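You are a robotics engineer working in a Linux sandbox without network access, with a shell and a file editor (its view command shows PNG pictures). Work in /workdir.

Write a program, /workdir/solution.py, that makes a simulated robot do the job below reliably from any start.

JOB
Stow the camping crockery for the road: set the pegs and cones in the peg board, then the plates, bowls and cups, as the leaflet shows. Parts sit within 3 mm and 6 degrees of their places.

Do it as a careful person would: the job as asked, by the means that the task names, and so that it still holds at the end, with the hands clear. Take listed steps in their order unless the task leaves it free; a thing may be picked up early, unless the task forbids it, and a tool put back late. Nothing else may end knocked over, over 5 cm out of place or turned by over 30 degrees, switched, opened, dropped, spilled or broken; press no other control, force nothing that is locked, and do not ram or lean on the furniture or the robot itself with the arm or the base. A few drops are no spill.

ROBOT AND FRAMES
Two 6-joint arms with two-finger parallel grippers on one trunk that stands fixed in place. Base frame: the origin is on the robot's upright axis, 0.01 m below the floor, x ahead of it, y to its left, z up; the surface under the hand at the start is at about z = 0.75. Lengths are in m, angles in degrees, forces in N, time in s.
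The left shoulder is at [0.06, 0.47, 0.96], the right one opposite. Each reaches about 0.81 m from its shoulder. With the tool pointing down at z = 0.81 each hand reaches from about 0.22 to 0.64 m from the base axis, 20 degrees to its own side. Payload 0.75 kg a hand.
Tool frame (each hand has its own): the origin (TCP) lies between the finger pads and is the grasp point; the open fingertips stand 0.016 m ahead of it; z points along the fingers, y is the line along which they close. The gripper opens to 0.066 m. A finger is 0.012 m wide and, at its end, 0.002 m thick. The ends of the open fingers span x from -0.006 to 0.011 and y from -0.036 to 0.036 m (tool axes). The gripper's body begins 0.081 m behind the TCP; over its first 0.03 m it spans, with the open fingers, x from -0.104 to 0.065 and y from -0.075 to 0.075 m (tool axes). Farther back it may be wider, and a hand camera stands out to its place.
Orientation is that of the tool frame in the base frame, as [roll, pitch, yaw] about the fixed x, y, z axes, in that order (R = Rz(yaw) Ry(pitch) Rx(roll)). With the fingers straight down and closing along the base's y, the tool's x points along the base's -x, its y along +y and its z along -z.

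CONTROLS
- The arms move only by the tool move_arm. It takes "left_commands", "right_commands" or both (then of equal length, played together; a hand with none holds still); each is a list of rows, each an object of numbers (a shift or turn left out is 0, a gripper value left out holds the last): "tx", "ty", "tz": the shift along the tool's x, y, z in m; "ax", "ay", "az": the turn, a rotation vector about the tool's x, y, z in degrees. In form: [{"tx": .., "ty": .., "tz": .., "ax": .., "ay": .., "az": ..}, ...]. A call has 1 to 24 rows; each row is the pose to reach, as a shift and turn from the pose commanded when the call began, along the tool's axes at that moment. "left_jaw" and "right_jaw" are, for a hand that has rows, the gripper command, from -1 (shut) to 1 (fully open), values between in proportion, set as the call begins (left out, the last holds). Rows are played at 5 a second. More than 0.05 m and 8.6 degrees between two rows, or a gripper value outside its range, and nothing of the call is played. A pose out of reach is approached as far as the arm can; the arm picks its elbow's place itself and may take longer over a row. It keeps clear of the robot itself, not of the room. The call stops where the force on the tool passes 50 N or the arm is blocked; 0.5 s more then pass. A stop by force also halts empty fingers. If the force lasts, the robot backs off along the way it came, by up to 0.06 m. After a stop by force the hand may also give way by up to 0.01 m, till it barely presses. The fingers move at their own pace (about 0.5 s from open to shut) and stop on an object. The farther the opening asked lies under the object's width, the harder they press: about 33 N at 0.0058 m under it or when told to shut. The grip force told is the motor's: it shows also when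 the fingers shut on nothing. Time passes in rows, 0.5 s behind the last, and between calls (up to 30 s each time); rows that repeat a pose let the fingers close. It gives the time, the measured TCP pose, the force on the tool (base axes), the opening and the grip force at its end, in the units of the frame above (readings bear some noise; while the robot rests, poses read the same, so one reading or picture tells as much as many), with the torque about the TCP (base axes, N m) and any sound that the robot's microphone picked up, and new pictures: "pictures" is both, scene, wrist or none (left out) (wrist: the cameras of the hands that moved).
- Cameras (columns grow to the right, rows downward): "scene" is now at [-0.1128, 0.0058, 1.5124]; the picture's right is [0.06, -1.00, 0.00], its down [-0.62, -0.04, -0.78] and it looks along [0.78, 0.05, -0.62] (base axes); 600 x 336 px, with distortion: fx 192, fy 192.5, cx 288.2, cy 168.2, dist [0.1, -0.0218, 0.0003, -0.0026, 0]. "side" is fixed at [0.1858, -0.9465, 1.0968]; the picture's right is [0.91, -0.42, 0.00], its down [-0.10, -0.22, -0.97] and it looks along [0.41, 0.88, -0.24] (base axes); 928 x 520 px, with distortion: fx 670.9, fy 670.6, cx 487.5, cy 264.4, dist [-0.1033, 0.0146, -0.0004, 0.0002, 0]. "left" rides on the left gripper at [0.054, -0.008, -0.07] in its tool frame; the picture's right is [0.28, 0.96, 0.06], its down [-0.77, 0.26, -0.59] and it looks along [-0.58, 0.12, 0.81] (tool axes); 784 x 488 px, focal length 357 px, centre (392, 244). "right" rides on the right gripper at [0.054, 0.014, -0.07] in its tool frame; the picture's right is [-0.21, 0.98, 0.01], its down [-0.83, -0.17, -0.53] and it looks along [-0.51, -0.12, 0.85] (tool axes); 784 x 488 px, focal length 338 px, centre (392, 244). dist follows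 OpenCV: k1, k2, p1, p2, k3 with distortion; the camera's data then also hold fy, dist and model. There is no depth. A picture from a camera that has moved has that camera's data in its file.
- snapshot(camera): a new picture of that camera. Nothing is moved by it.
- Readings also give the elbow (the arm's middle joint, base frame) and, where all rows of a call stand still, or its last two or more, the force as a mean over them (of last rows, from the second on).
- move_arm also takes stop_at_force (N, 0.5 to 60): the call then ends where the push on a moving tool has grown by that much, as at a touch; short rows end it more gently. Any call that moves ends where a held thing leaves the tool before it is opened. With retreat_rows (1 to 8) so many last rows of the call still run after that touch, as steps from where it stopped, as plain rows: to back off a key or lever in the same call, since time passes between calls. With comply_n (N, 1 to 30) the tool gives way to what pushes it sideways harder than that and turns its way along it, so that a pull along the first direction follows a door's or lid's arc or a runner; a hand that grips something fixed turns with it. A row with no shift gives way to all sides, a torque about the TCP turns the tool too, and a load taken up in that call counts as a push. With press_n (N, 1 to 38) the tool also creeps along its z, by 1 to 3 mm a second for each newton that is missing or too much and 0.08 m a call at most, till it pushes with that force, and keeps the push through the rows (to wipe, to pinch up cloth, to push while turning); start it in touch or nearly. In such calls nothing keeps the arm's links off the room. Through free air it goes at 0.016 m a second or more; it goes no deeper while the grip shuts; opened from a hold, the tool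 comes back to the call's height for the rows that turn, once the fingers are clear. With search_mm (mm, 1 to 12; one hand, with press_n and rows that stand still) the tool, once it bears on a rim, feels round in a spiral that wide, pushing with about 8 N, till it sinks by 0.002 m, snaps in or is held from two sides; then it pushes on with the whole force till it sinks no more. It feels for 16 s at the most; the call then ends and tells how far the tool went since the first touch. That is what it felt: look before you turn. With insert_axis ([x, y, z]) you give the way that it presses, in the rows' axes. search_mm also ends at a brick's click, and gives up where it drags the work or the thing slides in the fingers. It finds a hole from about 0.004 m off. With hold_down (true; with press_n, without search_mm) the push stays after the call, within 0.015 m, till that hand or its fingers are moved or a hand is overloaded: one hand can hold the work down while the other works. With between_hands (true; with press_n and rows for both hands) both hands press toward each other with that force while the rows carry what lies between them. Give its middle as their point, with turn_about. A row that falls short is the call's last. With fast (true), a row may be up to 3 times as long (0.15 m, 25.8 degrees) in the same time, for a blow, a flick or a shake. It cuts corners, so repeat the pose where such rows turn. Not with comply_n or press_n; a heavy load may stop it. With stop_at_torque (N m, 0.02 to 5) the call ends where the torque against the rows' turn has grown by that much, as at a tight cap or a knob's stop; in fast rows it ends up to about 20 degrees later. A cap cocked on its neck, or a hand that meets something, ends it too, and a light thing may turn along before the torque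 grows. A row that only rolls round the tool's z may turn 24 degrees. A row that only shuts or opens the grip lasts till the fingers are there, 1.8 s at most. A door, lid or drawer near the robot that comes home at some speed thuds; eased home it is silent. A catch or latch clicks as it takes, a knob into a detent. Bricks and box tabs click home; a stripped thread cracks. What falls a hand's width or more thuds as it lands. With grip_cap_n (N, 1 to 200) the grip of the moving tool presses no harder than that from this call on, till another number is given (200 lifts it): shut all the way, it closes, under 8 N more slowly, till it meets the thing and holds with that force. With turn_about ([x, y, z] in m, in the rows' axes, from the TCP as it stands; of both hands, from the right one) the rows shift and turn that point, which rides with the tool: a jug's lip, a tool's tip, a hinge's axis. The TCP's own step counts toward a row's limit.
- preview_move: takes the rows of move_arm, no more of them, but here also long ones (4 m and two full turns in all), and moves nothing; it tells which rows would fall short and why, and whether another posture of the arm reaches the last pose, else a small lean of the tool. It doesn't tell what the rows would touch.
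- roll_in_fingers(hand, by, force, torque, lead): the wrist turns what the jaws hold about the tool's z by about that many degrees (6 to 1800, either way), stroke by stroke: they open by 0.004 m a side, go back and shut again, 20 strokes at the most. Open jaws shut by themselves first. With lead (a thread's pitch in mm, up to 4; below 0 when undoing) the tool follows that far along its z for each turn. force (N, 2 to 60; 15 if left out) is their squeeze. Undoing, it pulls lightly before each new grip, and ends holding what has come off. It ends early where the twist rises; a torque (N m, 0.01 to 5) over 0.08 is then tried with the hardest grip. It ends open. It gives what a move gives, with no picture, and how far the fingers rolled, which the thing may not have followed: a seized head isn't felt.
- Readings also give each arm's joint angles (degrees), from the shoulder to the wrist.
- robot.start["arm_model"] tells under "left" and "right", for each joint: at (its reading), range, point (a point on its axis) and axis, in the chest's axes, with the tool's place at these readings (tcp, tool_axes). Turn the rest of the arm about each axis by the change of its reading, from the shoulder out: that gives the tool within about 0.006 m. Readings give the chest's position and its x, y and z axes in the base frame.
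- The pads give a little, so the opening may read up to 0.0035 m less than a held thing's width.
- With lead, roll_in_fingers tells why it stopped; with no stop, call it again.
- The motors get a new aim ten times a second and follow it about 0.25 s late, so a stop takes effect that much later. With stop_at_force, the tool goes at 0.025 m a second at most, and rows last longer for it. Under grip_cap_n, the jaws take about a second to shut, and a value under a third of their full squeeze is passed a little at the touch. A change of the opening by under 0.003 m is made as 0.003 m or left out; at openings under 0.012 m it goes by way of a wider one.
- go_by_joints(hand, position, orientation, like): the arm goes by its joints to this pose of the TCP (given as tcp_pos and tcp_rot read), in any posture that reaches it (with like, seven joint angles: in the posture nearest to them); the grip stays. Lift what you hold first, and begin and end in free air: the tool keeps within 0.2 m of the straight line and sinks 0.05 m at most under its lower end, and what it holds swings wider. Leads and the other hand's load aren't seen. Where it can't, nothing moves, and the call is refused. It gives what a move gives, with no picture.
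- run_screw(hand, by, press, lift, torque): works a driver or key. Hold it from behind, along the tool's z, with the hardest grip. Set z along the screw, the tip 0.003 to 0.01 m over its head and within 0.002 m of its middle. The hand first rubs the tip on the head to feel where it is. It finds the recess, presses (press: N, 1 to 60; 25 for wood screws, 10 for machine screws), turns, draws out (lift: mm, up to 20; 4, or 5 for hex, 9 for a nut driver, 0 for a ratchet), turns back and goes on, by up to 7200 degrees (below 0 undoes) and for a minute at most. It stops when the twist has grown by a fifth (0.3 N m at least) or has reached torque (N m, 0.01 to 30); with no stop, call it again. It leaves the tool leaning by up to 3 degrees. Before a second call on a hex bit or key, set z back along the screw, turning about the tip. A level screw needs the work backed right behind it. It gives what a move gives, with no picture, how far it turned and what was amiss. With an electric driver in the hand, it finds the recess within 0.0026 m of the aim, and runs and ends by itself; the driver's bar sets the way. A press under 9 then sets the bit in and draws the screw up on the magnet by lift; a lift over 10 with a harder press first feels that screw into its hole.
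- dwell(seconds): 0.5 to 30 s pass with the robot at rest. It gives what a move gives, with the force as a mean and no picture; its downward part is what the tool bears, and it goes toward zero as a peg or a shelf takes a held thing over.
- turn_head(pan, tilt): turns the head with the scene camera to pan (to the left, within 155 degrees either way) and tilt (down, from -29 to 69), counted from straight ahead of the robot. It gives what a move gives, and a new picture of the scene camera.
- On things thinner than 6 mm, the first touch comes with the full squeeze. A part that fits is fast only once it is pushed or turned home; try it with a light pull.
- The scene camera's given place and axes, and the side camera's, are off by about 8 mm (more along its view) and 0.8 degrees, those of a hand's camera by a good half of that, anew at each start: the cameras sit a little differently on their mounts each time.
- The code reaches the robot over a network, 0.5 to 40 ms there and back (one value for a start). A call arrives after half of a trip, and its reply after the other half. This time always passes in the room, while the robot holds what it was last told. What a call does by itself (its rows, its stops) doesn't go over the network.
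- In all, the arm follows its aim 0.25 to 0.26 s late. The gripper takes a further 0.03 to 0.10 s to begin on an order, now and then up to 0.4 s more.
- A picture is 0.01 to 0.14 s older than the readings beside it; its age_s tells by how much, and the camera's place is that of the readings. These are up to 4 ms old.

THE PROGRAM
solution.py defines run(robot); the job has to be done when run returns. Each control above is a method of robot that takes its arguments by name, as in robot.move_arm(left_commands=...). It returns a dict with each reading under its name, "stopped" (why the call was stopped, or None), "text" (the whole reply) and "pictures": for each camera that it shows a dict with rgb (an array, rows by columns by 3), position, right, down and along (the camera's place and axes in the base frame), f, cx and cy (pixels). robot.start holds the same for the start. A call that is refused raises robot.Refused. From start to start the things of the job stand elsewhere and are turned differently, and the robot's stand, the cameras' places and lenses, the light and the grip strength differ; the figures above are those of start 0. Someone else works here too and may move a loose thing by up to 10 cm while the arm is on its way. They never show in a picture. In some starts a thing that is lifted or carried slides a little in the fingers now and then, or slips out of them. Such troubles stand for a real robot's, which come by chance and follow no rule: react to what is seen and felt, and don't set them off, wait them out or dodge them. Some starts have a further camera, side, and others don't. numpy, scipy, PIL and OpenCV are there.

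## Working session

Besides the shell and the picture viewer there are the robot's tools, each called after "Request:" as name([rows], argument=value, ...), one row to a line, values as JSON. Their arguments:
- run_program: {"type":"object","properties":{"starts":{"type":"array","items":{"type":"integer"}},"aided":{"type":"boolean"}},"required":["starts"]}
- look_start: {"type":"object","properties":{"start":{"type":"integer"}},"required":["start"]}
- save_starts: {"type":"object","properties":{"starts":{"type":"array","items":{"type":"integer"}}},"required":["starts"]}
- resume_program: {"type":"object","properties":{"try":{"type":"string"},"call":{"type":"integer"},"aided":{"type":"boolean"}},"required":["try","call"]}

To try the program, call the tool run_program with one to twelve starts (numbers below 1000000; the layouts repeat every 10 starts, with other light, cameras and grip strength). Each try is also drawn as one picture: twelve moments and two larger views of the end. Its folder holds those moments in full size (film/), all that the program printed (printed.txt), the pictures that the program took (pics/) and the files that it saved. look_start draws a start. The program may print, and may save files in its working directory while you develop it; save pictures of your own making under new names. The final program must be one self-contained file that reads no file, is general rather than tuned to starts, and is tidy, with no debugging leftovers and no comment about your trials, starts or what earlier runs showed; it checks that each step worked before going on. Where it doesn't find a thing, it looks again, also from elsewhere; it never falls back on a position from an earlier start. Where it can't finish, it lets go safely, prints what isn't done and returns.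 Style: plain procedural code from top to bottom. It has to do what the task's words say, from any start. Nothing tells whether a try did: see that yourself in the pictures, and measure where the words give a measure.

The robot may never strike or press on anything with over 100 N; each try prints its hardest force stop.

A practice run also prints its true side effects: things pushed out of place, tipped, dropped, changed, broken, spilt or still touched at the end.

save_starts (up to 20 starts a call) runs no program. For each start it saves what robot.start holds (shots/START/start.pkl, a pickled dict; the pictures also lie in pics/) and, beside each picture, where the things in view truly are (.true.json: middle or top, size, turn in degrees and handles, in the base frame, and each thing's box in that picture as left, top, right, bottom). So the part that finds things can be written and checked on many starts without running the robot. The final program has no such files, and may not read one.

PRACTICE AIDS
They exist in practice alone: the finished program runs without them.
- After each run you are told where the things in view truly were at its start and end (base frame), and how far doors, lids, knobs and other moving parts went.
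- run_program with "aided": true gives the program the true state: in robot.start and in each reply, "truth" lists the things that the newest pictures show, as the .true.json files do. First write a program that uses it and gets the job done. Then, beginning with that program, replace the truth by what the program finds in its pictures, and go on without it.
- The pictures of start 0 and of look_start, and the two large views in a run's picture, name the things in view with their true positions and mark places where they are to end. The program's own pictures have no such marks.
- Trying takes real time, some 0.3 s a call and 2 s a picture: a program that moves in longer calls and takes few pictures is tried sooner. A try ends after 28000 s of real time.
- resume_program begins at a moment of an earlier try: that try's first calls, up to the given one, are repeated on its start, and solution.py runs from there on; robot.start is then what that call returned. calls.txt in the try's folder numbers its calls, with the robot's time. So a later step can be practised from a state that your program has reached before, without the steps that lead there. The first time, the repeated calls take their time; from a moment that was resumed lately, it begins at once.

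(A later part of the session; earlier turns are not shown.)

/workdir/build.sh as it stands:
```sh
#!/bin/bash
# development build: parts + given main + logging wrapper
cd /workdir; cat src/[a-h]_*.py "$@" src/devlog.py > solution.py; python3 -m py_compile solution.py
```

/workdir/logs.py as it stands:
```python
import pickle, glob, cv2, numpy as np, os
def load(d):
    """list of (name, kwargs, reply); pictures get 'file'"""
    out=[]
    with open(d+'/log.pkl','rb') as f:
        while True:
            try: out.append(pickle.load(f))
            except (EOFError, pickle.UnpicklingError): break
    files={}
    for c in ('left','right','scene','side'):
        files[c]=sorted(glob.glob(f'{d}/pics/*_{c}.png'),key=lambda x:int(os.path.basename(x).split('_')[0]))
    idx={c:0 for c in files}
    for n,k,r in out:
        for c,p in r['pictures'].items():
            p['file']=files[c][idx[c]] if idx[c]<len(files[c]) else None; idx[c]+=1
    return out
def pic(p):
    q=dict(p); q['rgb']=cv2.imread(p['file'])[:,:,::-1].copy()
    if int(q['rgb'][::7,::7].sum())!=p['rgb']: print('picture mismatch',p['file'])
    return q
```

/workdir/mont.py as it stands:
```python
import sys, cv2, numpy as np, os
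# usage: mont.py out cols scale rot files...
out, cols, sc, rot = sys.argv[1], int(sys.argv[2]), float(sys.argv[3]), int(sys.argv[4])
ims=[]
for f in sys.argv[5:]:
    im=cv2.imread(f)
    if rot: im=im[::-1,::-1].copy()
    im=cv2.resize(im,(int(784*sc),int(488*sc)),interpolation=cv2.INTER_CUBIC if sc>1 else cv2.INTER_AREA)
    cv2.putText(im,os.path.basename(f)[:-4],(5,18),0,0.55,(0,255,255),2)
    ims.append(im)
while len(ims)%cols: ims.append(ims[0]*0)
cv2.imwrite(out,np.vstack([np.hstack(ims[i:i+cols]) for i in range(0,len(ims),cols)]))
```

```bash
cd /workdir && ls runs/044_start74; ls runs/044_start74/pics | grep png | tr '\n' ' ' | cut -c1-3500; cat pics.py | head -30; cat replay.py | head -40; cat src/x_graft.py
```

```text
calls.txt
film
film.png
pics
printed.txt
solution.py
000_left.png 000_right.png 000_scene.png 000_side.png 004_left.png 006_left.png 009_left.png 011_left.png 014_left.png 016_left.png 019_left.png 021_left.png 025_right.png 028_right.png 030_right.png 033_right.png 035_right.png 038_right.png 040_right.png 043_right.png 050_right.png 059_left.png 060_right.png 071_left.png 072_right.png 081_left.png 082_right.png 092_left.png 093_right.png 1000_left.png 1001_right.png 1005_left.png 1006_right.png 1010_left.png 1011_right.png 1016_left.png 1017_right.png 101_left.png 1020_right.png 1027_left.png 1028_right.png 102_right.png 1034_left.png 1035_right.png 1039_left.png 1040_right.png 1045_left.png 1046_right.png 1049_right.png 1053_left.png 1054_right.png 1057_left.png 1058_right.png 1063_left.png 1064_right.png 1066_left.png 1068_left.png 1070_left.png 1073_right.png 1075_right.png 1077_right.png 110_left.png 111_right.png 117_left.png 118_right.png 124_left.png 125_right.png 140_left.png 142_left.png 145_left.png 149_left.png 150_right.png 154_left.png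 155_right.png 162_left.png 163_right.png 172_left.png 173_right.png 183_left.png 184_right.png 192_left.png 193_right.png 202_left.png 203_right.png 212_left.png 213_right.png 226_left.png 228_left.png 230_left.png 238_left.png 239_right.png 248_left.png 249_right.png 253_left.png 254_right.png 257_right.png 265_left.png 266_right.png 276_left.png 277_right.png 282_left.png 283_right.png 289_left.png 290_right.png 298_left.png 299_right.png 304_left.png 305_right.png 309_left.png 310_right.png 314_left.png 325_left.png 326_right.png 335_left.png 336_right.png 340_left.png 341_right.png 345_left.png 355_left.png 356_right.png 366_left.png 367_right.png 371_left.png 372_right.png 375_left.png 382_left.png 383_right.png 390_left.png 391_right.png 395_left.png 396_right.png 401_right.png 414_left.png 415_right.png 423_left.png 424_right.png 429_left.png 430_right.png 434_left.png 435_right.png 438_left.png 448_left.png 449_right.png 456_left.png 457_right.png 461_left.png 462_right.png 466_right.png 476_left.png 477_right.png 482_left.png 483_right.png 487_left.png 488_right.png 492_left.png 503_left.png 504_right.png 512_left.png 513_right.png 524_left.png 525_right.png 529_left.png 530_right.png 533_left.png 540_left.png 541_right.png 550_left.png 551_right.png 555_left.png 556_right.png 560_right.png 567_left.png 568_right.png 575_left.png 576_right.png 580_left.png 581_right.png 584_left.png 586_left.png 588_left.png 592_right.png 594_right.png 596_right.png 600_right.png 608_left.png 609_right.png 614_left.png 615_right.png 619_left.png 620_right.png 624_right.png 633_left.png 634_right.png 639_left.png 640_right.png 644_left.png 645_right.png 648_right.png 655_left.png 656_right.png 661_left.png 662_right.png 667_left.png 668_right.png 671_left.png 673_left.png 675_left.png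 678_right.png 680_right.png 682_right.png 685_left.png 695_left.png 696_right.png 706_left.png 707_right.png 710_left.png 711_right.png 715_left.png 716_right.png 722_left.png 723_right.png 730_left.png 731_right.png 736_left.png 743_left.png 744_right.png 751_left.png 752_right.png 758_left.png 759_right.png 763_left.png 764_right.png 772_left.png 773_right.png 777_left.png 784_left.png 785_right.png 792_left.png 793_right.png 797_left.png 802_left.png 803_right.png 809_left.png 810_right.png 816_left.png 817_right.png 823_left.png 824_right.png 827_left.png 828_right.png 835_left.png 836_right.png 840_left.png 844_left.png 845_right.png 850_left.png 851_right.png 857_
# usage: pics.py cols scale run:first:last ...   montage of the pictures taken in these calls
import sys,subprocess,logs
F=[]
for a in sys.argv[3:]:
    r,i,j=a.split(':'); L=logs.load('runs/'+r.replace('/','_start'))
    F+=[p['file'] for n,k,d in L[int(i):int(j)+1] for p in d['pictures'].values()]
subprocess.run(['python3','mont.py','v/a.png',sys.argv[1],sys.argv[2],'1']+F); print(len(F))
import logs,sys
# usage: replay.py rundir first last camera : replays the moves with a picture after each
d,a,b,cam=sys.argv[1],int(sys.argv[2]),int(sys.argv[3]),sys.argv[4]
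L=logs.load(d); calls=[(i,L[i][1]) for i in range(a,b+1) if L[i][0]=='move_arm']
open('solution.py','w').write('''import cv2
def run(robot):
    def shot(n): cv2.imwrite('r%%s.png'%%n, robot.snapshot(camera=%r)['pictures'][%r]['rgb'][::-1,::-1,::-1])
    shot('000')
    for i,k in %r:
        robot.move_arm(**k); shot(i)
'''%(cam,cam,calls))


_inspect = inspect
def inspect(w):
    _inspect(w)
    if all(p.kind != KIND for p in empty_places(w)): raise SystemError('enough')
_stow = stow
def stow(w):
    global KIND
    KIND = empty_places(w)[0].kind
    _stow(w)
_stow2 = stow
def stow(w):
    for arm in w.arms:
        read_arm(arm, w.robot.start)
        arm.command = forward(arm, arm.joints + lag_terms(arm, arm.joints, 0 * arm.way) @ arm.lag)[0]
        arm.doubt[:6, :6] += np.diag((3 * COMMAND_DOUBT) ** 2)
    free_hands(w)
    for arm in w.arms:
        seek_board(w, arm)
    _stow2(w)
```

View /workdir/runs/044_start74/film.png

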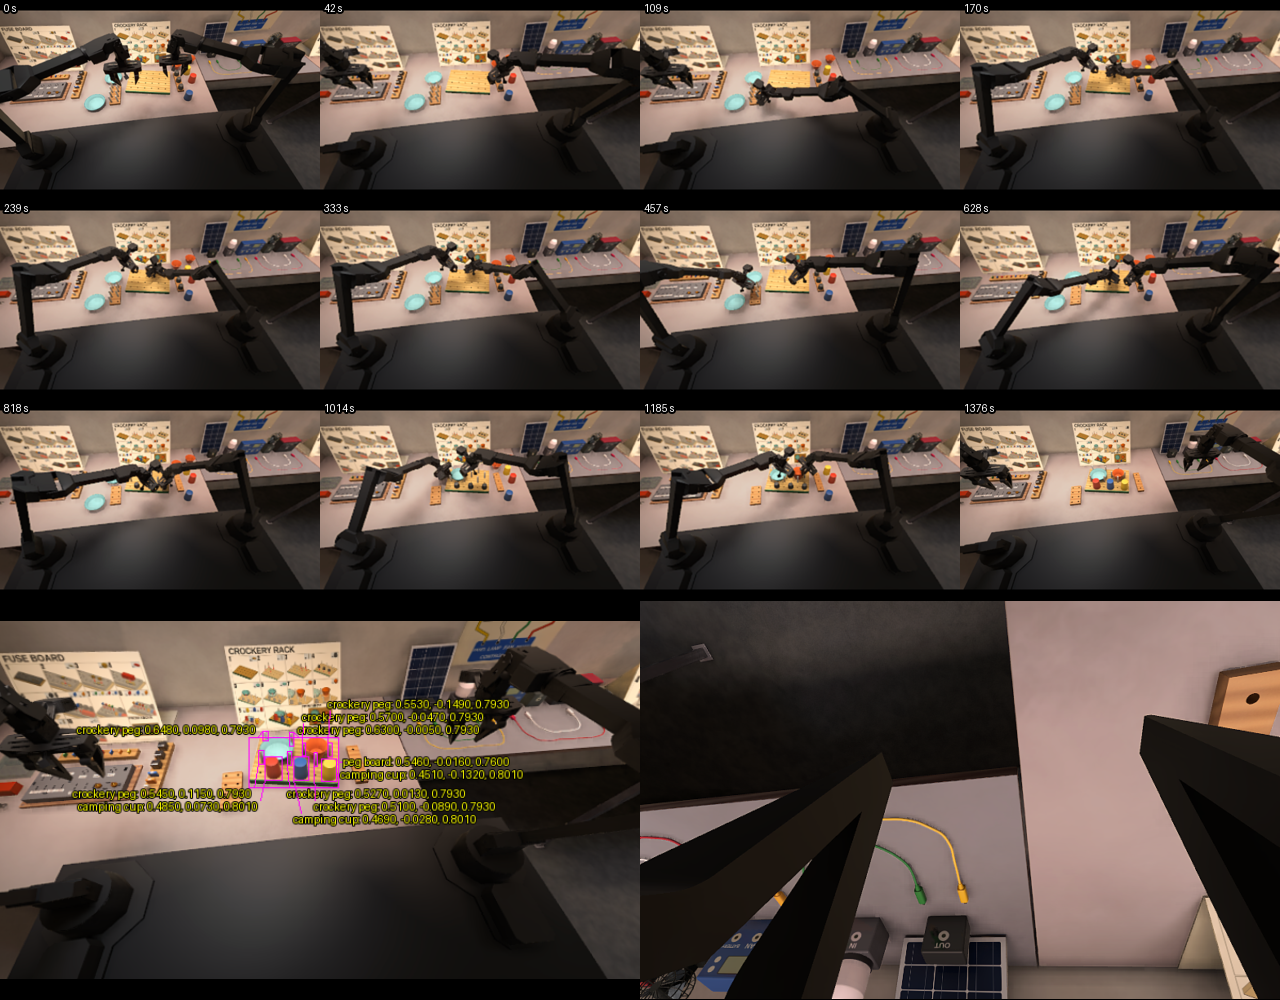

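```bash
cd /workdir && P=runs/044_start74/pics; python3 mont.py v/a.png 2 0.8 1 $P/059_left.png $P/060_right.png $P/071_left.png $P/072_right.png $P/124_left.png $P/125_right.png; cat src/x_kind.py; ./build.sh src/x_kind.py
```

```text
_inspect = inspect
def inspect(w):
    _inspect(w)
    if all(p.kind != KIND for p in empty_places(w)): raise SystemError('enough')
_stow = stow
def stow(w):
    global KIND
    KIND = empty_places(w)[0].kind
    _stow(w)
```

View /workdir/v/a.png

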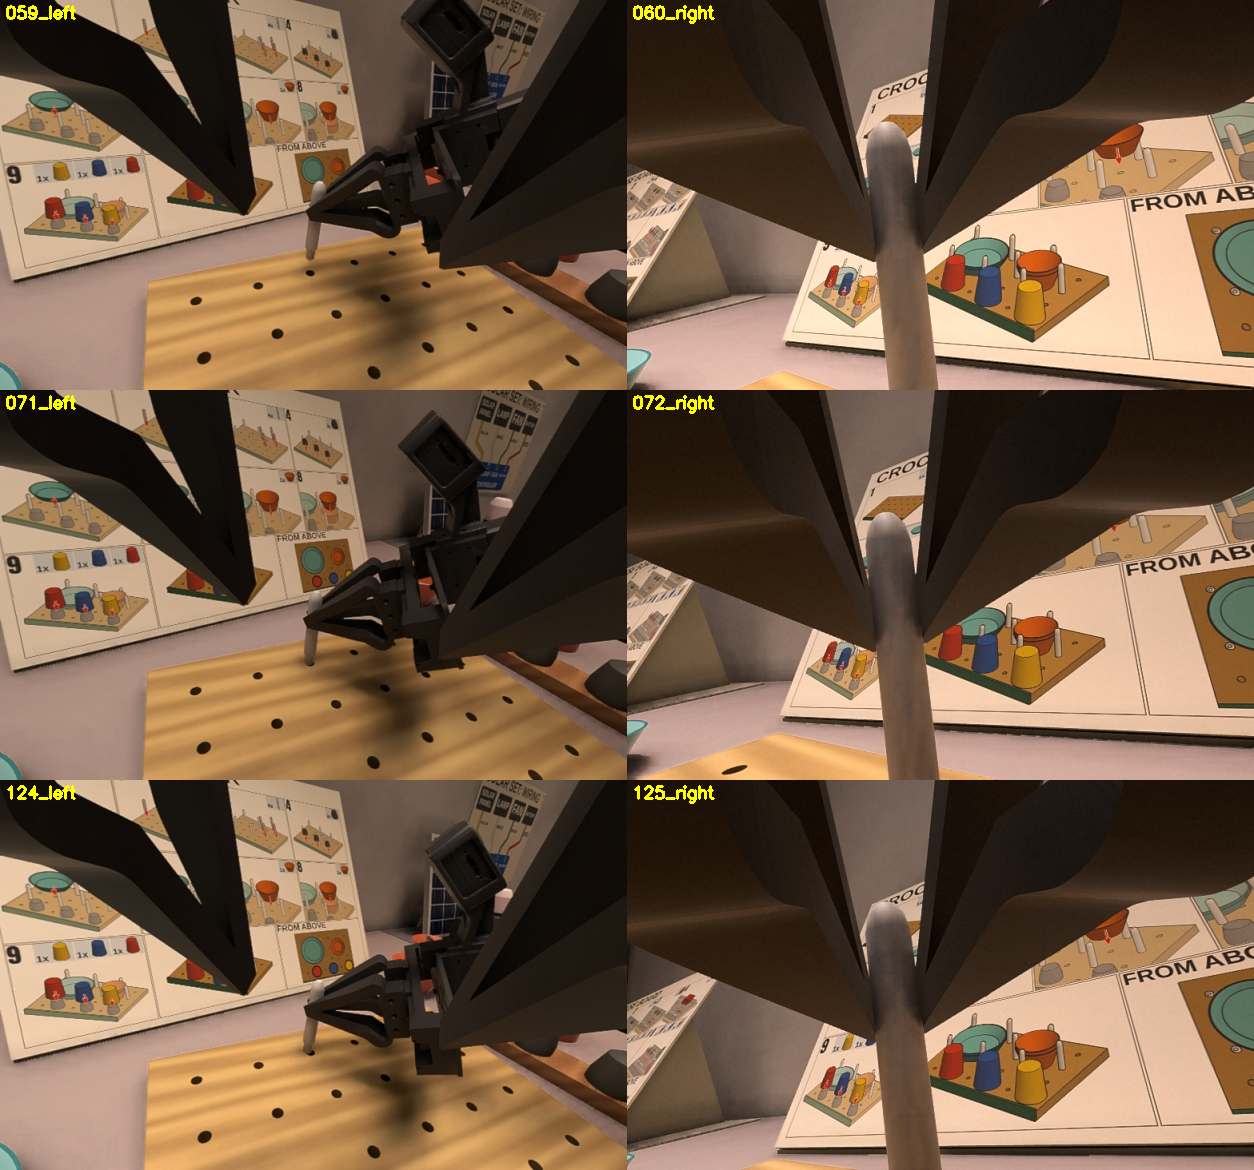

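Request:
run_program(starts=[74,76])

```text
start 74: the program ran to its end; ended at 536 s after 376 calls; force stops 0; side effects: none; picture: runs/045_start74/film.png
truly, at the start (base frame, m): peg board middle [0.534, -0.023, 0.76], turned -100.0 degrees; crockery peg middle [0.364, 0.248, 0.793], turned -89.0 degrees; crockery peg middle [0.365, 0.206, 0.793], turned -89.0 degrees; crockery peg middle [0.406, 0.249, 0.793], turned -89.0 degrees; crockery peg middle [0.407, 0.207, 0.793], turned -89.0 degrees; crockery peg middle [0.449, 0.25, 0.793], turned -89.0 degrees; crockery peg middle [0.45, 0.207, 0.793], turned -89.0 degrees; crockery peg middle [0.491, 0.25, 0.793], turned -89.0 degrees; crockery peg middle [0.492, 0.208, 0.793], turned -89.0 degrees; cup cone middle [0.433, -0.253, 0.779], turned -89.0 degrees; camping cup middle [0.507, -0.361, 0.783], turned -99.0 degrees; cup cone middle [0.504, -0.252, 0.779], turned -89.0 degrees; camping cup middle [0.35, -0.289, 0.783], turned -124.0 degrees; cup cone middle [0.575, -0.251, 0.779], turned -89.0 degrees; camping cup middle [0.602, -0.342, 0.783], turned -94.0 degrees; camping plate middle [0.376, 0.357, 0.762], turned -98.0 degrees
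truly, at the end (base frame, m): peg board middle [0.537, -0.024, 0.76], turned -100.0 degrees; crockery peg middle [0.639, 0.09, 0.793], turned -88.0 degrees; crockery peg middle [0.622, -0.012, 0.793], turned -117.0 degrees; crockery peg middle [0.519, 0.006, 0.793], turned -102.0 degrees; crockery peg middle [0.562, -0.054, 0.793], turned -111.0 degrees; crockery peg middle [0.537, 0.108, 0.793], turned -96.0 degrees; crockery peg middle [0.604, -0.114, 0.793], turned -120.0 degrees; crockery peg middle [0.502, -0.096, 0.793], turned -112.0 degrees; crockery peg middle [0.543, -0.156, 0.793], turned -122.0 degrees; cup cone middle [0.433, -0.253, 0.779], turned -89.0 degrees; camping cup middle [0.507, -0.361, 0.783], turned -99.0 degrees; cup cone middle [0.504, -0.252, 0.779], turned -89.0 degrees; camping cup middle [0.35, -0.289, 0.783], turned -124.0 degrees; cup cone middle [0.575, -0.251, 0.779], turned -89.0 degrees; camping cup middle [0.602, -0.342, 0.783], turned -94.0 degrees; camping plate middle [0.376, 0.357, 0.762], turned -98.0 degrees

real time 463 cpu 61

start 76: the program ran to its end; ended at 454 s after 304 calls; force stops 0; side effects: none; picture: runs/045_start76/film.png
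truly, at the start (base frame, m): peg board middle [0.553, -0.026, 0.751], turned -88.0 degrees; crockery peg middle [0.389, 0.254, 0.785], turned -102.0 degrees; crockery peg middle [0.38, 0.212, 0.785], turned -102.0 degrees; crockery peg middle [0.431, 0.245, 0.785], turned -102.0 degrees; crockery peg middle [0.422, 0.203, 0.785], turned -102.0 degrees; crockery peg middle [0.472, 0.235, 0.785], turned -102.0 degrees; crockery peg middle [0.463, 0.194, 0.785], turned -102.0 degrees; crockery peg middle [0.514, 0.226, 0.785], turned -102.0 degrees; crockery peg middle [0.505, 0.184, 0.785], turned -102.0 degrees; cup cone middle [0.402, -0.271, 0.77], turned -81.0 degrees; camping cup middle [0.61, -0.409, 0.774], turned -123.0 degrees; cup cone middle [0.472, -0.261, 0.77], turned -81.0 degrees; camping cup middle [0.35, -0.355, 0.774], turned -86.0 degrees; cup cone middle [0.542, -0.25, 0.77], turned -81.0 degrees; camping cup middle [0.505, -0.377, 0.774], turned -101.0 degrees; camping plate middle [0.542, 0.368, 0.753], turned -102.0 degrees
truly, at the end (base frame, m): peg board middle [0.554, -0.027, 0.751], turned -88.0 degrees; crockery peg middle [0.634, 0.002, 0.785], turned -109.0 degrees; crockery peg middle [0.631, 0.106, 0.785], turned -95.0 degrees; crockery peg middle [0.53, -0.002, 0.785], turned -118.0 degrees; crockery peg middle [0.527, 0.103, 0.785], turned -104.0 degrees; crockery peg middle [0.638, -0.102, 0.785], turned -132.0 degrees; crockery peg middle [0.584, -0.052, 0.785], turned -106.0 degrees; crockery peg middle [0.588, -0.156, 0.785], turned -133.0 degrees; crockery peg middle [0.534, -0.105, 0.785], turned -120.0 degrees; cup cone middle [0.402, -0.271, 0.77], turned -81.0 degrees; camping cup middle [0.61, -0.409, 0.774],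 turned -123.0 degrees; cup cone middle [0.472, -0.261, 0.77], turned -81.0 degrees; camping cup middle [0.35, -0.355, 0.774], turned -86.0 degrees; cup cone middle [0.542, -0.25, 0.77], turned -81.0 degrees; camping cup middle [0.505, -0.377, 0.774], turned -101.0 degrees; camping plate middle [0.542, 0.368, 0.753], turned -102.0 degrees

real time 380 cpu 54
```

```bash
cd /workdir && grep -E 'CARRY|STOP|Setting|Stowing' runs/045_start7{4,6}/out.txt | cut -c1-220; grep -A75 -m1 CARRY runs/045_start74/out.txt | grep -v settle | cut -c1-170
```

```text
runs/045_start74/out.txt:CARRY 35 white (2, 3) right direct cost 1.0 from [365.7 199.7 767.8] tilt 60 cpu 4.1
runs/045_start74/out.txt:CARRY 78 white (0, 3) left direct cost 0.6 from [365.4 242.3 767.7] tilt 42 cpu 3.7
runs/045_start74/out.txt:CARRY 104 white (2, 1) left direct cost 0.1 from [408.  242.5 767.8] tilt 30 cpu 3.4
runs/045_start74/out.txt:CARRY 144 white (0, 1) left direct cost 0.0 from [450.6 242.7 767.8] tilt 18 cpu 1.7
runs/045_start74/out.txt:CARRY 167 white (3, 2) right direct cost 1.7 from [408.3 200.  767.8] tilt 60 cpu 2.8
runs/045_start74/out.txt:CARRY 198 white (4, 3) left relay cost 0.0 from [450.9 200.3 767.7] tilt 18 cpu 1.7
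runs/045_start74/out.txt:CARRY 222 white (4, 3) right direct cost 0.1 from [467.1   7.1 767.7] tilt 30 cpu 0.7
runs/045_start74/out.txt:CARRY 249 white (4, 1) left direct cost 0.8 from [493.1 242.9 767.8] tilt 54 cpu 1.0
runs/045_start74/out.txt:CARRY 312 white (5, 2) left relay cost 0.0 from [493.4 200.5 767.8] tilt 18 cpu 0.7
runs/045_start74/out.txt:CARRY 333 white (5, 2) right direct cost 0.0 from [467.    7.9 767.7] tilt 24 cpu 0.1
runs/045_start76/out.txt:CARRY 35 white (2, 3) left direct cost 1.8 from [388.7 253.1 758.9] tilt 54 cpu 3.1
runs/045_start76/out.txt:CARRY 60 white (0, 3) left direct cost 0.2 from [379.3 211.6 758.9] tilt 36 cpu 2.2
runs/045_start76/out.txt:CARRY 85 white (2, 1) left direct cost 0.2 from [430.6 244.  759.1] tilt 36 cpu 3.1
runs/045_start76/out.txt:CARRY 110 white (0, 1) left direct cost 0.0 from [421.3 202.6 759.1] tilt 18 cpu 1.1
runs/045_start76/out.txt:CARRY 135 white (4, 3) left relay cost 0.1 from [472.2 234.7 759.1] tilt 24 cpu 2.6
runs/045_start76/out.txt:CARRY 159 white (4, 3) right direct cost 0.3 from [476.1  -2.4 758.7] tilt 36 cpu 0.7
runs/045_start76/out.txt:CARRY 182 white (3, 2) left direct cost 3.0 from [463.  193.2 759. ] tilt 54 cpu 1.4
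runs/045_start76/out.txt:CARRY 211 white (5, 2) left relay cost 0.1 from [513.9 225.5 759. ] tilt 24 cpu 1.4
runs/045_start76/out.txt:CARRY 235 white (5, 2) right direct cost 0.0 from [477.3  -3.3 758.7] tilt 24 cpu 0.4
runs/045_start76/out.txt:CARRY 261 white (4, 1) left direct cost 2.2 from [504.6 183.8 758.9] tilt 54 cpu 0.4
CARRY 35 white (2, 3) right direct cost 1.0 from [365.7 199.7 767.8] tilt 60 cpu 4.1
  before grip 39 [-1.1 -0.5  1.4  0.1  0.1 -0. ] 0.99 0.60
  shut 43 [10.1] 32.8 [ 0.6  1.3  3.4 -0.  -0.3  0.1]
  held 49 [ 0.3  0.3  1.2  0.1  0.6 -0. ] 0.90 0.53 15+0[ 0.1 -0.1 -0. ] 0+0 [10.1]
  at [ 0.1  1.9 30.4] lean 0.7 [-inf]
   down [10.4] [1.6 0.9] [12.7] [0.5 1.2 4.8]
   down [10.4] [1.5 0.8] [12.7] [ 1.  -0.1  4.9]
   down [10.4] [1.5 0.8] [12.7] [-8.2 -7.   6.3]
  held 57 [-1.1  0.  -0.8  0.1 -0.4 -0.1] 0.89 0.46 12+0[-0.  -0.  -0.1] 0+0 [10.1]
  at [ 1.4  0.8 14.1] lean 0.9 [-inf]
   down [10.4] [1.4 0.1] [13.9] [-10.   -7.5   6.7]
   down [10.4] [1.4 0.4] [13.9] [-5.3 -3.6  3.7]
   down [10.4] [1.5 0.5] [13.9] [5.3 3.5 6.2]
  held 64 [-0.2  0.  -0.5  0.  -0.2 -0. ] 0.90 0.45 12+0[ 0.  -0.  -0.1] 0+0 [10.1]
  at [ 1.2  0.4 14.3] lean 0.9 [-inf]
   down [10.4] [-1.8  0.2] [8.4] [2.9 0.9 3.6]
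   down [4.7] [-1.7  0.3] [3.1] [-8.4 -6.4  4.5]
   down [-1.9] [0.7 1.6] [1.1] [-8.3 -4.9  6.2]
  held 73 [ 0.  -0.  -0.5 -0.  -0.2  0.1] 0.87 0.45 10+0[-0.2 -0.2 -0.1] 0+0 [10.1]
  at [-0.3  1.   1.3] lean 0.7 [-inf]
  put 78 0.97 0.64 13+0[ 0.  -0.1 -0.2] 0+0
  REST white [-0.3  0.9  0.8] lean 0.1 board [ 0.7  0.5 -0. ]
CHECKPOINT 78 white
CARRY 78 white (0, 3) left direct cost 0.6 from [365.4 242.3 767.7] tilt 42 cpu 3.7
  before grip 81 [ 1.4  0.7 -0.  -0.  -0.   0. ] 0.98 0.63
  shut 84 [10.4] 33.4 [ 0.1 -1.2  1.  -0.4 -0.1 -0.4]
  held 91 [-0.   0.1  0.9 -0.8  0.5  0.8] 0.98 0.37 0+1[-0.1  0.1 -0.4] 5+1[ 0.5  0.1 -0.8] [10.4]
  at [ 0.4 -0.6 26.7] lean 1.3 [-inf]
   down [10.4] [-1.1  0.8] [7.5] [-8.2  5.3  4.2]
   down [4.7] [-1.   0.1] [3.7] [ 1.1 -1.1  4.5]
   down [-1.9] [-0.5  0.1] [0.3] [-10.4   6.9   6.9]
  held 99 [-0.1  0.   0.5  0.2  0.4 -0.2] 0.98 0.11 0+1[-0.1  0.1 -0.8] 3+1[ 0.7  0.1 -0.7] [10.3]
  at [-0.5 -0.1 -0. ] lean 0.7 [-inf]
  put 104 1.00 0.69 2+1[ 0.1  0.4 -0.5] 4+1[ 0.7 -0.  -0.8]
  REST white [ 0.3 -0.4  0.1] lean 0.2 board [ 1.1  0.6 -0. ]
CHECKPOINT 104 white
CARRY 104 white (2, 1) left direct cost 0.1 from [408.  242.5 767.8] tilt 30 cpu 3.4
  before grip 107 [ 1.2  0.2  0.2 -0.  -0.   0. ] 1.00 0.65
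  shut 110 [10.3] 33.0 [-0.1 -0.2 -0.5 -0.1  0.4  0. ]
  held 118 [-0.1  0.2  0.2  0.1 -0.3 -0. ] 0.89 0.12 10+0[ 0.2 -0.3 -0.1] 17+0[ 0.2  0.4 -0.3] [10.3]
  at [-1.9  0.5 27.8] lean 0.2 [-inf]
   down [10.4] [ 0.6 -0.6] [11.9] [ 4.7 -5.9  7.3]
   down [4.7] [ 1.9 -2. ] [12.] [ 3.  -2.7 10.4]
   down [4.7] [ 2.7 -2.6] [12.] [-4.9  4.6  8.1]
   down [4.7] [ 1.6 -1.6] [8.4] [-0.1 -0.5  4.3]
  held 125 [-0.2 -0.   0.2  0.2  2.1 -0.1] 0.79 0.11 10+0[-0.2  0.1  0.2] 15+0[-0.3  0.9 -0.3] [10.3]
  at [-0.7  0.8  8.4] lean 1.6 [-inf]
   down [10.4] [ 1.  -1.3] [13.1] [ 0.2 -2.   4. ]
   down [10.4] [ 0.4 -0.7] [12.9] [-10.3  10.5   2. ]
   down [10.4] [ 0.2 -0.3] [12.8] [-11.4  10.9   1.4]
```

```bash
cd /workdir && python3 - <<'E'
import cv2,numpy as np
P='runs/044_start74/pics/'
ims=[]
for n in ('081','110','124','212'):
    im=cv2.imread(P+n+'_left.png')[::-1,::-1][200:420,340:640]
    im=np.clip(255*(im/255.)**0.6,0,255).astype(np.uint8)
    ims.append(cv2.resize(im,None,fx=2.1,fy=2.1,interpolation=cv2.INTER_CUBIC))
cv2.imwrite('v/a.png',np.vstack([np.hstack(ims[:2]),np.hstack(ims[2:])]))
E
sed -n 70,140p src/devlog.py; grep -n "print(" src/[fg]_*.py | cut -c1-260
```

```text
src/f_survey.py:77:    print('leaflet', len(panels), six(as_six(w.leaflet)), six(w.leaflet_box[1]))  #DEV
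src/f_survey.py:157:    print('  board', LOG.n, len(spots), best[0], six(pose_error(best[1] @ w.board, w.board)))  #DEV
src/f_survey.py:181:            print('  check', thing.colour, thing.place and thing.place.hole, len(chosen), six(pose[:3, 3] - (thing.place or thing).pose[:3, 3]), 'lean %.1f' % (np.arccos(pose[2, 2]) / DEG), '%.2f %.2f' % (close[1], wide[1]))  #DEV
src/f_survey.py:220:            print('  closer', LOG.n, six(found.pose[:3, 3]), found.pose[:3, 2], '%d %.3f' % (found.sure, found.clarity))  #DEV
src/f_survey.py:222:            print('  gives', LOG.n, six(found.pose[:3, 3]), found.pose[:3, 2], '%d %.3f' % (found.sure, found.clarity))  #DEV
src/f_survey.py:224:                print('  again', LOG.n, thing.colour, six(found.pose[:3, 3] - likely), found.pose[:3, 2])  #DEV
src/g_handle.py:117:        print('   settle', six(miss))  #DEV
src/g_handle.py:131:    print('  before grip', LOG.n, six(pose_error(pose, thing.pose)), '%.2f %.2f' % (share, likeness(w, thing, views, pose[None])[0])); mark(w, views[0], thing, pose)  #DEV
src/g_handle.py:141:    print('  shut', LOG.n, six([arm.gap]), arm.squeeze, six(pose_error(arm.pose, goal)))  #DEV
src/g_handle.py:160:    print('  held', LOG.n, six(as_six(frame(-PAD) @ inv(arm.pose) @ pose @ inv(arm.grip) @ frame(PAD))), '%.2f %.2f' % (share, likeness(w, thing, views, pose[None])[0]), *[v.fix for v in views], six([arm.gap])); [mark(w, v, thing, pose) for
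src/g_handle.py:200:            print('   down', six([height]), six(transform(arm.pose, lead) - target[:3, 3])[:2], six(offset_from(thing.pose, target)[1:2]), arm.force)  #DEV
src/g_handle.py:218:        print('  new side %.1f' % cost)  #DEV
src/g_handle.py:232:    print('  at', six(carry.thing.pose[:3, 3] - carry.place.pose[:3, 3]), 'lean %.1f' % (_ / DEG), six([release_height(w, carry)]))  #DEV
src/g_handle.py:270:    print('  put', LOG.n, '%.2f %.2f' % (share, likeness(w, thing, views, thing.pose[None])[0]), *[v.fix for v in views]); [mark(w, v, thing, thing.pose) for v in views]  #DEV
src/g_handle.py:291:    print('  press', LOG.n, 'cost %.1f' % cost, six(thing.pose[:3, 3] - target[:3, 3]), thing.pose[:3, 2])  #DEV
src/g_handle.py:296:        print('  pressed', six(pose_error(arm.pose, goal)), arm.force)  #DEV
src/g_handle.py:328:            print('TROUBLE held', LOG.n, end=' ')  #DEV
src/g_handle.py:329:            print(f'Setting down the {carry.thing.colour} {carry.thing.kind}: {trouble}.')
```

View /workdir/v/a.png

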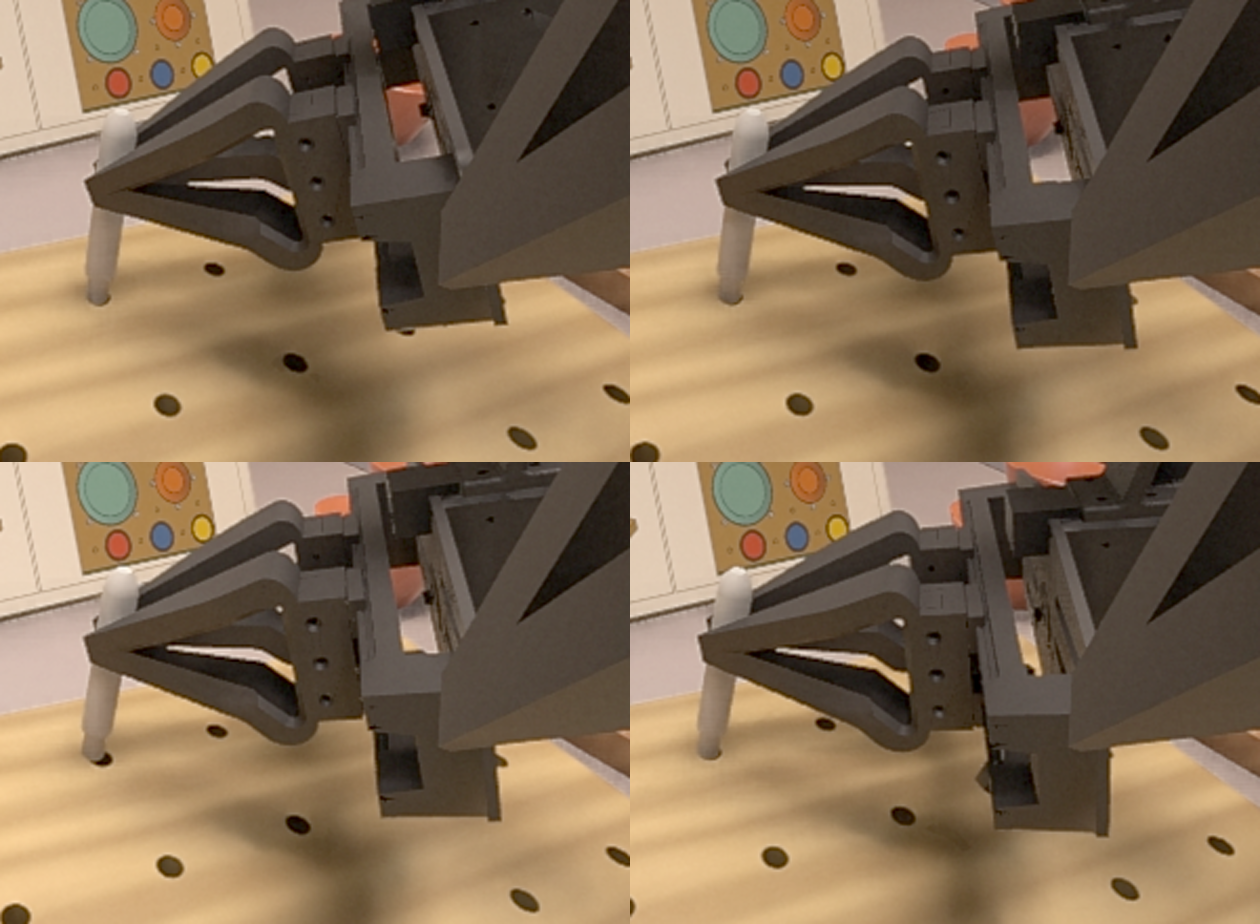

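```bash
cd /workdir && grep -A34 -m1 CARRY runs/045_start74/out.txt | cut -c1-110; grep -A75 'CARRY 249' runs/045_start74/out.txt | cut -c1-90; python3 - <<'E'
import glob,re,collections,pickle
for d in sorted(glob.glob('runs/02[6-9]*')+glob.glob('runs/03[0-8]*')+glob.glob('runs/045*')):
    try: T=open(d+'/out.txt').read()
    except: continue
    c=[len(re.findall(r'\n  held',b)) for b in T.split('CARRY')[1:] if b.split()[1] in('white','grey')]
    if len(c)>6: print(d[5:],''.join(str(min(x,9)) for x in c),end=' | ')
E
```

```text
CARRY 35 white (2, 3) right direct cost 1.0 from [365.7 199.7 767.8] tilt 60 cpu 4.1
  before grip 39 [-1.1 -0.5  1.4  0.1  0.1 -0. ] 0.99 0.60
   settle [ 0.3 -2.2 -2.8]
   settle [ 0.9 -1.5 -3.1]
   settle [0.5 0.8 1.8]
  shut 43 [10.1] 32.8 [ 0.6  1.3  3.4 -0.  -0.3  0.1]
  held 49 [ 0.3  0.3  1.2  0.1  0.6 -0. ] 0.90 0.53 15+0[ 0.1 -0.1 -0. ] 0+0 [10.1]
  at [ 0.1  1.9 30.4] lean 0.7 [-inf]
   settle [-0.   1.8 14.4]
   settle [-1.4  1.1 -2. ]
   settle [-1.5  0.5 -2.3]
   settle [ 0.5  0.2 -0.5]
   down [10.4] [1.6 0.9] [12.7] [0.5 1.2 4.8]
   down [10.4] [1.5 0.8] [12.7] [ 1.  -0.1  4.9]
   down [10.4] [1.5 0.8] [12.7] [-8.2 -7.   6.3]
  held 57 [-1.1  0.  -0.8  0.1 -0.4 -0.1] 0.89 0.46 12+0[-0.  -0.  -0.1] 0+0 [10.1]
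  at [ 1.4  0.8 14.1] lean 0.9 [-inf]
   settle [ 1.6  0.8 -2. ]
   settle [1.2 1.3 1.7]
   settle [ 0.3 -0.4 -0.3]
   down [10.4] [1.4 0.1] [13.9] [-10.   -7.5   6.7]
   down [10.4] [1.4 0.4] [13.9] [-5.3 -3.6  3.7]
   down [10.4] [1.5 0.5] [13.9] [5.3 3.5 6.2]
  held 64 [-0.2  0.  -0.5  0.  -0.2 -0. ] 0.90 0.45 12+0[ 0.  -0.  -0.1] 0+0 [10.1]
  at [ 1.2  0.4 14.3] lean 0.9 [-inf]
   settle [ 1.4  0.4 -1.8]
   settle [ 0.9 -0.1  3.1]
   settle [-1.2 -0.8 -1.6]
   settle [-1.2  0.2 -2.5]
   down [10.4] [-1.8  0.2] [8.4] [2.9 0.9 3.6]
   down [4.7] [-1.7  0.3] [3.1] [-8.4 -6.4  4.5]
   down [-1.9] [0.7 1.6] [1.1] [-8.3 -4.9  6.2]
  held 73 [ 0.  -0.  -0.5 -0.  -0.2  0.1] 0.87 0.45 10+0[-0.2 -0.2 -0.1] 0+0 [10.1]
  at [-0.3  1.   1.3] lean 0.7 [-inf]
  put 78 0.97 0.64 13+0[ 0.  -0.1 -0.2] 0+0
CARRY 249 white (4, 1) left direct cost 0.8 from [493.1 242.9 767.8] tilt 54 cpu 1.0
  before grip 252 [ 0.2  0.4  0.2 -0.  -0.  -0. ] 0.99 0.53
   settle [ 1.4 -1.9  1.4]
   settle [ 0.9 -0.9  0.7]
  shut 255 [10.1] 32.7 [ 0.9 -0.9  0.7 -0.1 -0.2  0.1]
  held 264 [-0.2 -0.7 -0.8  0.  -0.  -0.3] 0.93 0.40 0+3[-1.  -0.1  0.8] 11+0[-0.3  0.7 -0
  at [-1.8  1.2 25.3] lean 0.5 [-inf]
   settle [-1.9  1.3  9.2]
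   settle [-0.   0.1 -1.5]
   down [10.4] [ 2.2 -0. ] [12.8] [ 3.9 -4.9  3.9]
   down [10.4] [2.3 0.1] [12.9] [0.  0.7 5. ]
   down [10.4] [2.1 0.3] [12.8] [-2.9  5.5  4.6]
  held 270 [-0.   0.5 -0.1  0.3 -0.1 -0.2] 0.90 0.15 2+3[-0.2 -0.3  0.7] 8+0[-0.   1.  -0.
  at [ 2.   0.2 12.9] lean 0.3 [-inf]
   settle [ 2.1  0.1 -3.1]
   settle [ 0.6  2.5 -2.9]
   settle [ 1.1 -0.8  1.9]
   settle [ 0.3  2.4 -2.1]
   down [10.4] [ 0.2 -1.2] [12.] [ 0.9 -3.2  4.5]
   down [4.7] [ 2.2 -3.5] [12.1] [-11.3  13.1   8.2]
   down [4.7] [ 1.6 -2.6] [7.9] [ 1.2 -2.1  3.8]
   down [4.7] [ 0.8 -2.2] [7.5] [ 12.7 -16.8  -5.9]
  held 280 [-0.3  0.1  0.5 -0.   4.3  0.1] 0.94 0.44 2+3[-0.  -0.2  0.9] 8+0[-0.1  0.7 -0.
  at [-0.  -0.2  7.7] lean 4.0 [-inf]
   settle [-0.6  0.5 -8.3]
   settle [ 0.6 -0.9  0.1]
   settle [ 1.4 -1.5  1.3]
   settle [ 0.   0.3 -0.1]
   down [10.4] [ 0.6 -0.6] [11.6] [-4.1  5.4  6.4]
   down [4.7] [ 1.7 -1.8] [11.8] [-8.1 10.4  9.3]
   down [4.7] [ 1.7 -1.9] [11.8] [-2.8  2.6  8.1]
   down [4.7] [ 1.9 -2. ] [11.6] [ 4.  -5.6  7. ]
  held 289 [ 0.3 -0.7  0.3 -0.2  2.5  0.2] 0.90 0.51 0+3[-1.  -0.1  0.9] 7+3[ 0.1  0.9 -0.
  at [ 0.1 -0.8 11.3] lean 1.5 [-inf]
   settle [-0.1 -0.5 -4.8]
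   settle [-1.  -0.5  2.2]
   settle [-0.6 -1.  -2.1]
   settle [ 0.8 -2.2  2.1]
   down [10.4] [-0.2  0.7] [12.5] [-3.1  5.4  5.6]
   down [10.4] [-0.1  0.4] [12.5] [-5.2 10.5  5.6]
   down [10.4] [ 1.2 -1. ] [12.5] [-6.  12.6  5.2]
  held 298 [-1.   1.   0.2  0.3 -1.  -0.2] 0.97 0.40 0+3[0.1 0.1 1. ] 7+3[ 0.4  0.4 -0.2] 
  at [ 3.4 -1.7 13.3] lean 1.3 [-inf]
   settle [ 3.5 -2.  -2.7]
   settle [1.4 0.3 1.5]
   settle [ 0.3  0.7 -2.5]
   settle [-0.  -1.   1.7]
   down [10.4] [-0.6  0.8] [10.3] [-4.9 11.   5.4]
   down [4.7] [ 0.  -0.5] [5.] [-7.2 14.7  5.7]
   down [-1.9] [ 0.7 -0.6] [0.2] [-1.3  2.   6.9]
  held 307 [ 0.7 -0.2 -0.8  0.   0.  -0. ] 0.99 0.54 3+3[-0.4  0.2  0.8] 7+4[-1.   1.  -0.
  at [ 0.4 -0.1 -0. ] lean 0.1 [-inf]
  put 312 1.00 0.72 3+3[-0.2 -0.2  0.9] 10+0[-0.4  0.7 -0.1]
  REST white [ 0.5 -0.1 -0.1] lean 0.1 board [3.1 0.4 0.2]
CHECKPOINT 312 white
CARRY 312 white (5, 2) left relay cost 0.0 from [493.4 200.5 767.8] tilt 18 cpu 0.7
  before grip 315 [-0.8  0.9  0.5  0.  -0.   0. ] 0.99 0.46
   settle [ 0.3 -1.3  1.2]
  shut 317 [10.4] 32.5 [ 1.1 -1.1  1.4  0.1 -0.1  0. ]
  held 322 [ 0.4 -0.2 -0.4 -0.5 -0.2  0.1] 0.98 0.39 8+0[-0.1 -0.2  0.1] 9+0[ 0.   0.6 -0.
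  at [-3.2 -1.1 28.2] lean 0.6 [-inf]
   settle [-3.1 -1.1 12.1]
   settle [-0.3 -0.5 -0.6]
   down [10.4] [0.1 0.3] [11.5] [ 0.9 -2.6  4.4]
   down [4.7] [0.2 0. ] [4.8] [ 1.6 -1.1  3.6]
   down [-1.9] [ 1.1 -0.8] [-0.1] [ 4.9 -6.3 10.3]
  held 328 [ 0.2 -0.1 -0.3  0.   0.  -0. ] 0.91 0.05 7+4[-0.2 -0.2  0.3] 8+0[ 0.1  0.6 -0.
  at [ 0.2 -0.3  0.1] lean 0.2 [-inf]
  put 333 1.00 0.56 10+0[ 0.2 -0.1  0.3] 8+0[-0.   0.4 -0.3]
  REST white [ 0.  -0.2  0. ] lean 0.1 board [ 3.9 -0.4  0. ]
CHECKPOINT 333 white
CARRY 333 white (5, 2) right direct cost 0.0 from [467.    7.9 767.7] tilt 24 cpu 0.1
  before grip 337 [-0.2 -0.3  0.7  0.  -0.1 -0. ] 0.99 0.74
   settle [1.7 0.1 0.7]
   settle [3.  0.7 2.7]
   settle [ 0.5 -0.1  0.4]
026_start30 2222222222222 | 026_start33 2222222220000 | 026_start34 3222222222222 | 026_start35 2222222222422 | 026_start36 22222222222222 | 026_start38 2322222222232 | 026_start39 422222222222222 | 026_start41 2222223222222 | 027_start19 22222220422220322 | 027_start23 24222032232202 | 027_start25 222222202222022 | 027_start31 3222224222022 | 027_start32 2222222123922 | 027_start33 22222422220222 | 031_start42 222222322233 | 031_start43 2222232222222 | 031_start47 322222222222 | 031_start49 32323222222322 | 031_start51 2322222222222 | 031_start52 2222222222222 | 031_start57 2222222224222 | 031_start59 22222222222224 | 033_start11 22022222222022 | 033_start12 4220222223223202 | 033_start17 220222222 | 033_start19 03222222222222202 | 033_start31 2232222242022 | 033_start32 6232222222022 | 035_start17 22222222 | 038_start61 2222222222223 | 038_start71 2222222222222 | 045_start74 4242222622 | 045_start76 2222222222 | 
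```

```bash
cd /workdir && grep -n -B2 -A3 'moves.pkl' src/*.py | cut -c1-260; sed -n 1,30p offline.py | cut -c1-200; grep -l moves.pkl an*.py
```

```text
src/b_arm.py-178-    for first in range(0, len(commands), 24):
src/b_arm.py-179-        send(w, arm, commands[first:first + 24])
src/b_arm.py:180:    _pk.dump((n0, LOG.n, arm.name, before, np.array(path), arm.joints, way0, arm.way, arm.lag, commanded, free, forward(arm, arm.joints)[1], bool(arm.held)), open('moves.pkl', 'ab'))  #DEV
src/b_arm.py-181-    moved = (np.abs(arm.way) > 0.99) & (np.abs(np.array(path) - before).max(0) > 0.1 * DEG)
src/b_arm.py-182-    if free and moved.any():
src/b_arm.py-183-        learn_lag(arm, commanded, moved)
import glob, numpy as np, cv2, pickle, os, sys, types
import logs
np.set_printoptions(suppress=True, precision=2, linewidth=200)
S=types.ModuleType('S'); sys.modules['S']=S
exec(compile(''.join(open(f).read() for f in sorted(glob.glob('/workdir/src/[a-h]_*.py'))),'parts','exec'),S.__dict__)
S.LOG=S.Record(n=0); S.six=lambda v: np.round(np.asarray(v) / [S.MM, S.MM, S.MM, S.DEG, S.DEG, S.DEG][:len(v)], 1); S.mark=lambda *a: None
def world(run):
    L=logs.load(run); start=dict(L[0][2])
    w=S.Record(robot=None,arms=[S.make_arm(start,n) for n in ('left','right')],scale=1.0,board=S.frame([0.51,0,S.TABLE_Z+S.BOARD_THICKNESS]),things=[],places=[],spare_holes=[],sockets=[],ruled_out=[])
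    w.calibration=np.r_[w.board[:3,3],0,1,np.zeros(30)]
    return w,L
def shots(w,L,first=0,last=10**9):
    for i,(n,k,r) in enumerate(L):
        if i>last: return
        if 'left_tcp_pos' in r: reply=r
        if i>=max(first,1):
            for arm in w.arms:
                if arm.name in r['pictures']:
                    for a in w.arms: S.read_arm(a,reply)
                    v=S.hand_view(w,arm,logs.pic(r['pictures'][arm.name])); v.n=i
                    yield v
def surveyed(run,count=8):
    w,L=world(run); V={'left':[],'right':[]}
    for v in shots(w,L):
        arm=v.arm; V[arm.name].append(v)
        if len(V[arm.name])<=count: S.sight_board(w,arm,v)
        if len(V[arm.name])==count:
            for _ in range(2):
                arm.finger_edges=S.find_finger_edges(arm,V[arm.name]); S.calibrate(w)
    for vs in V.values():
an20.py
```

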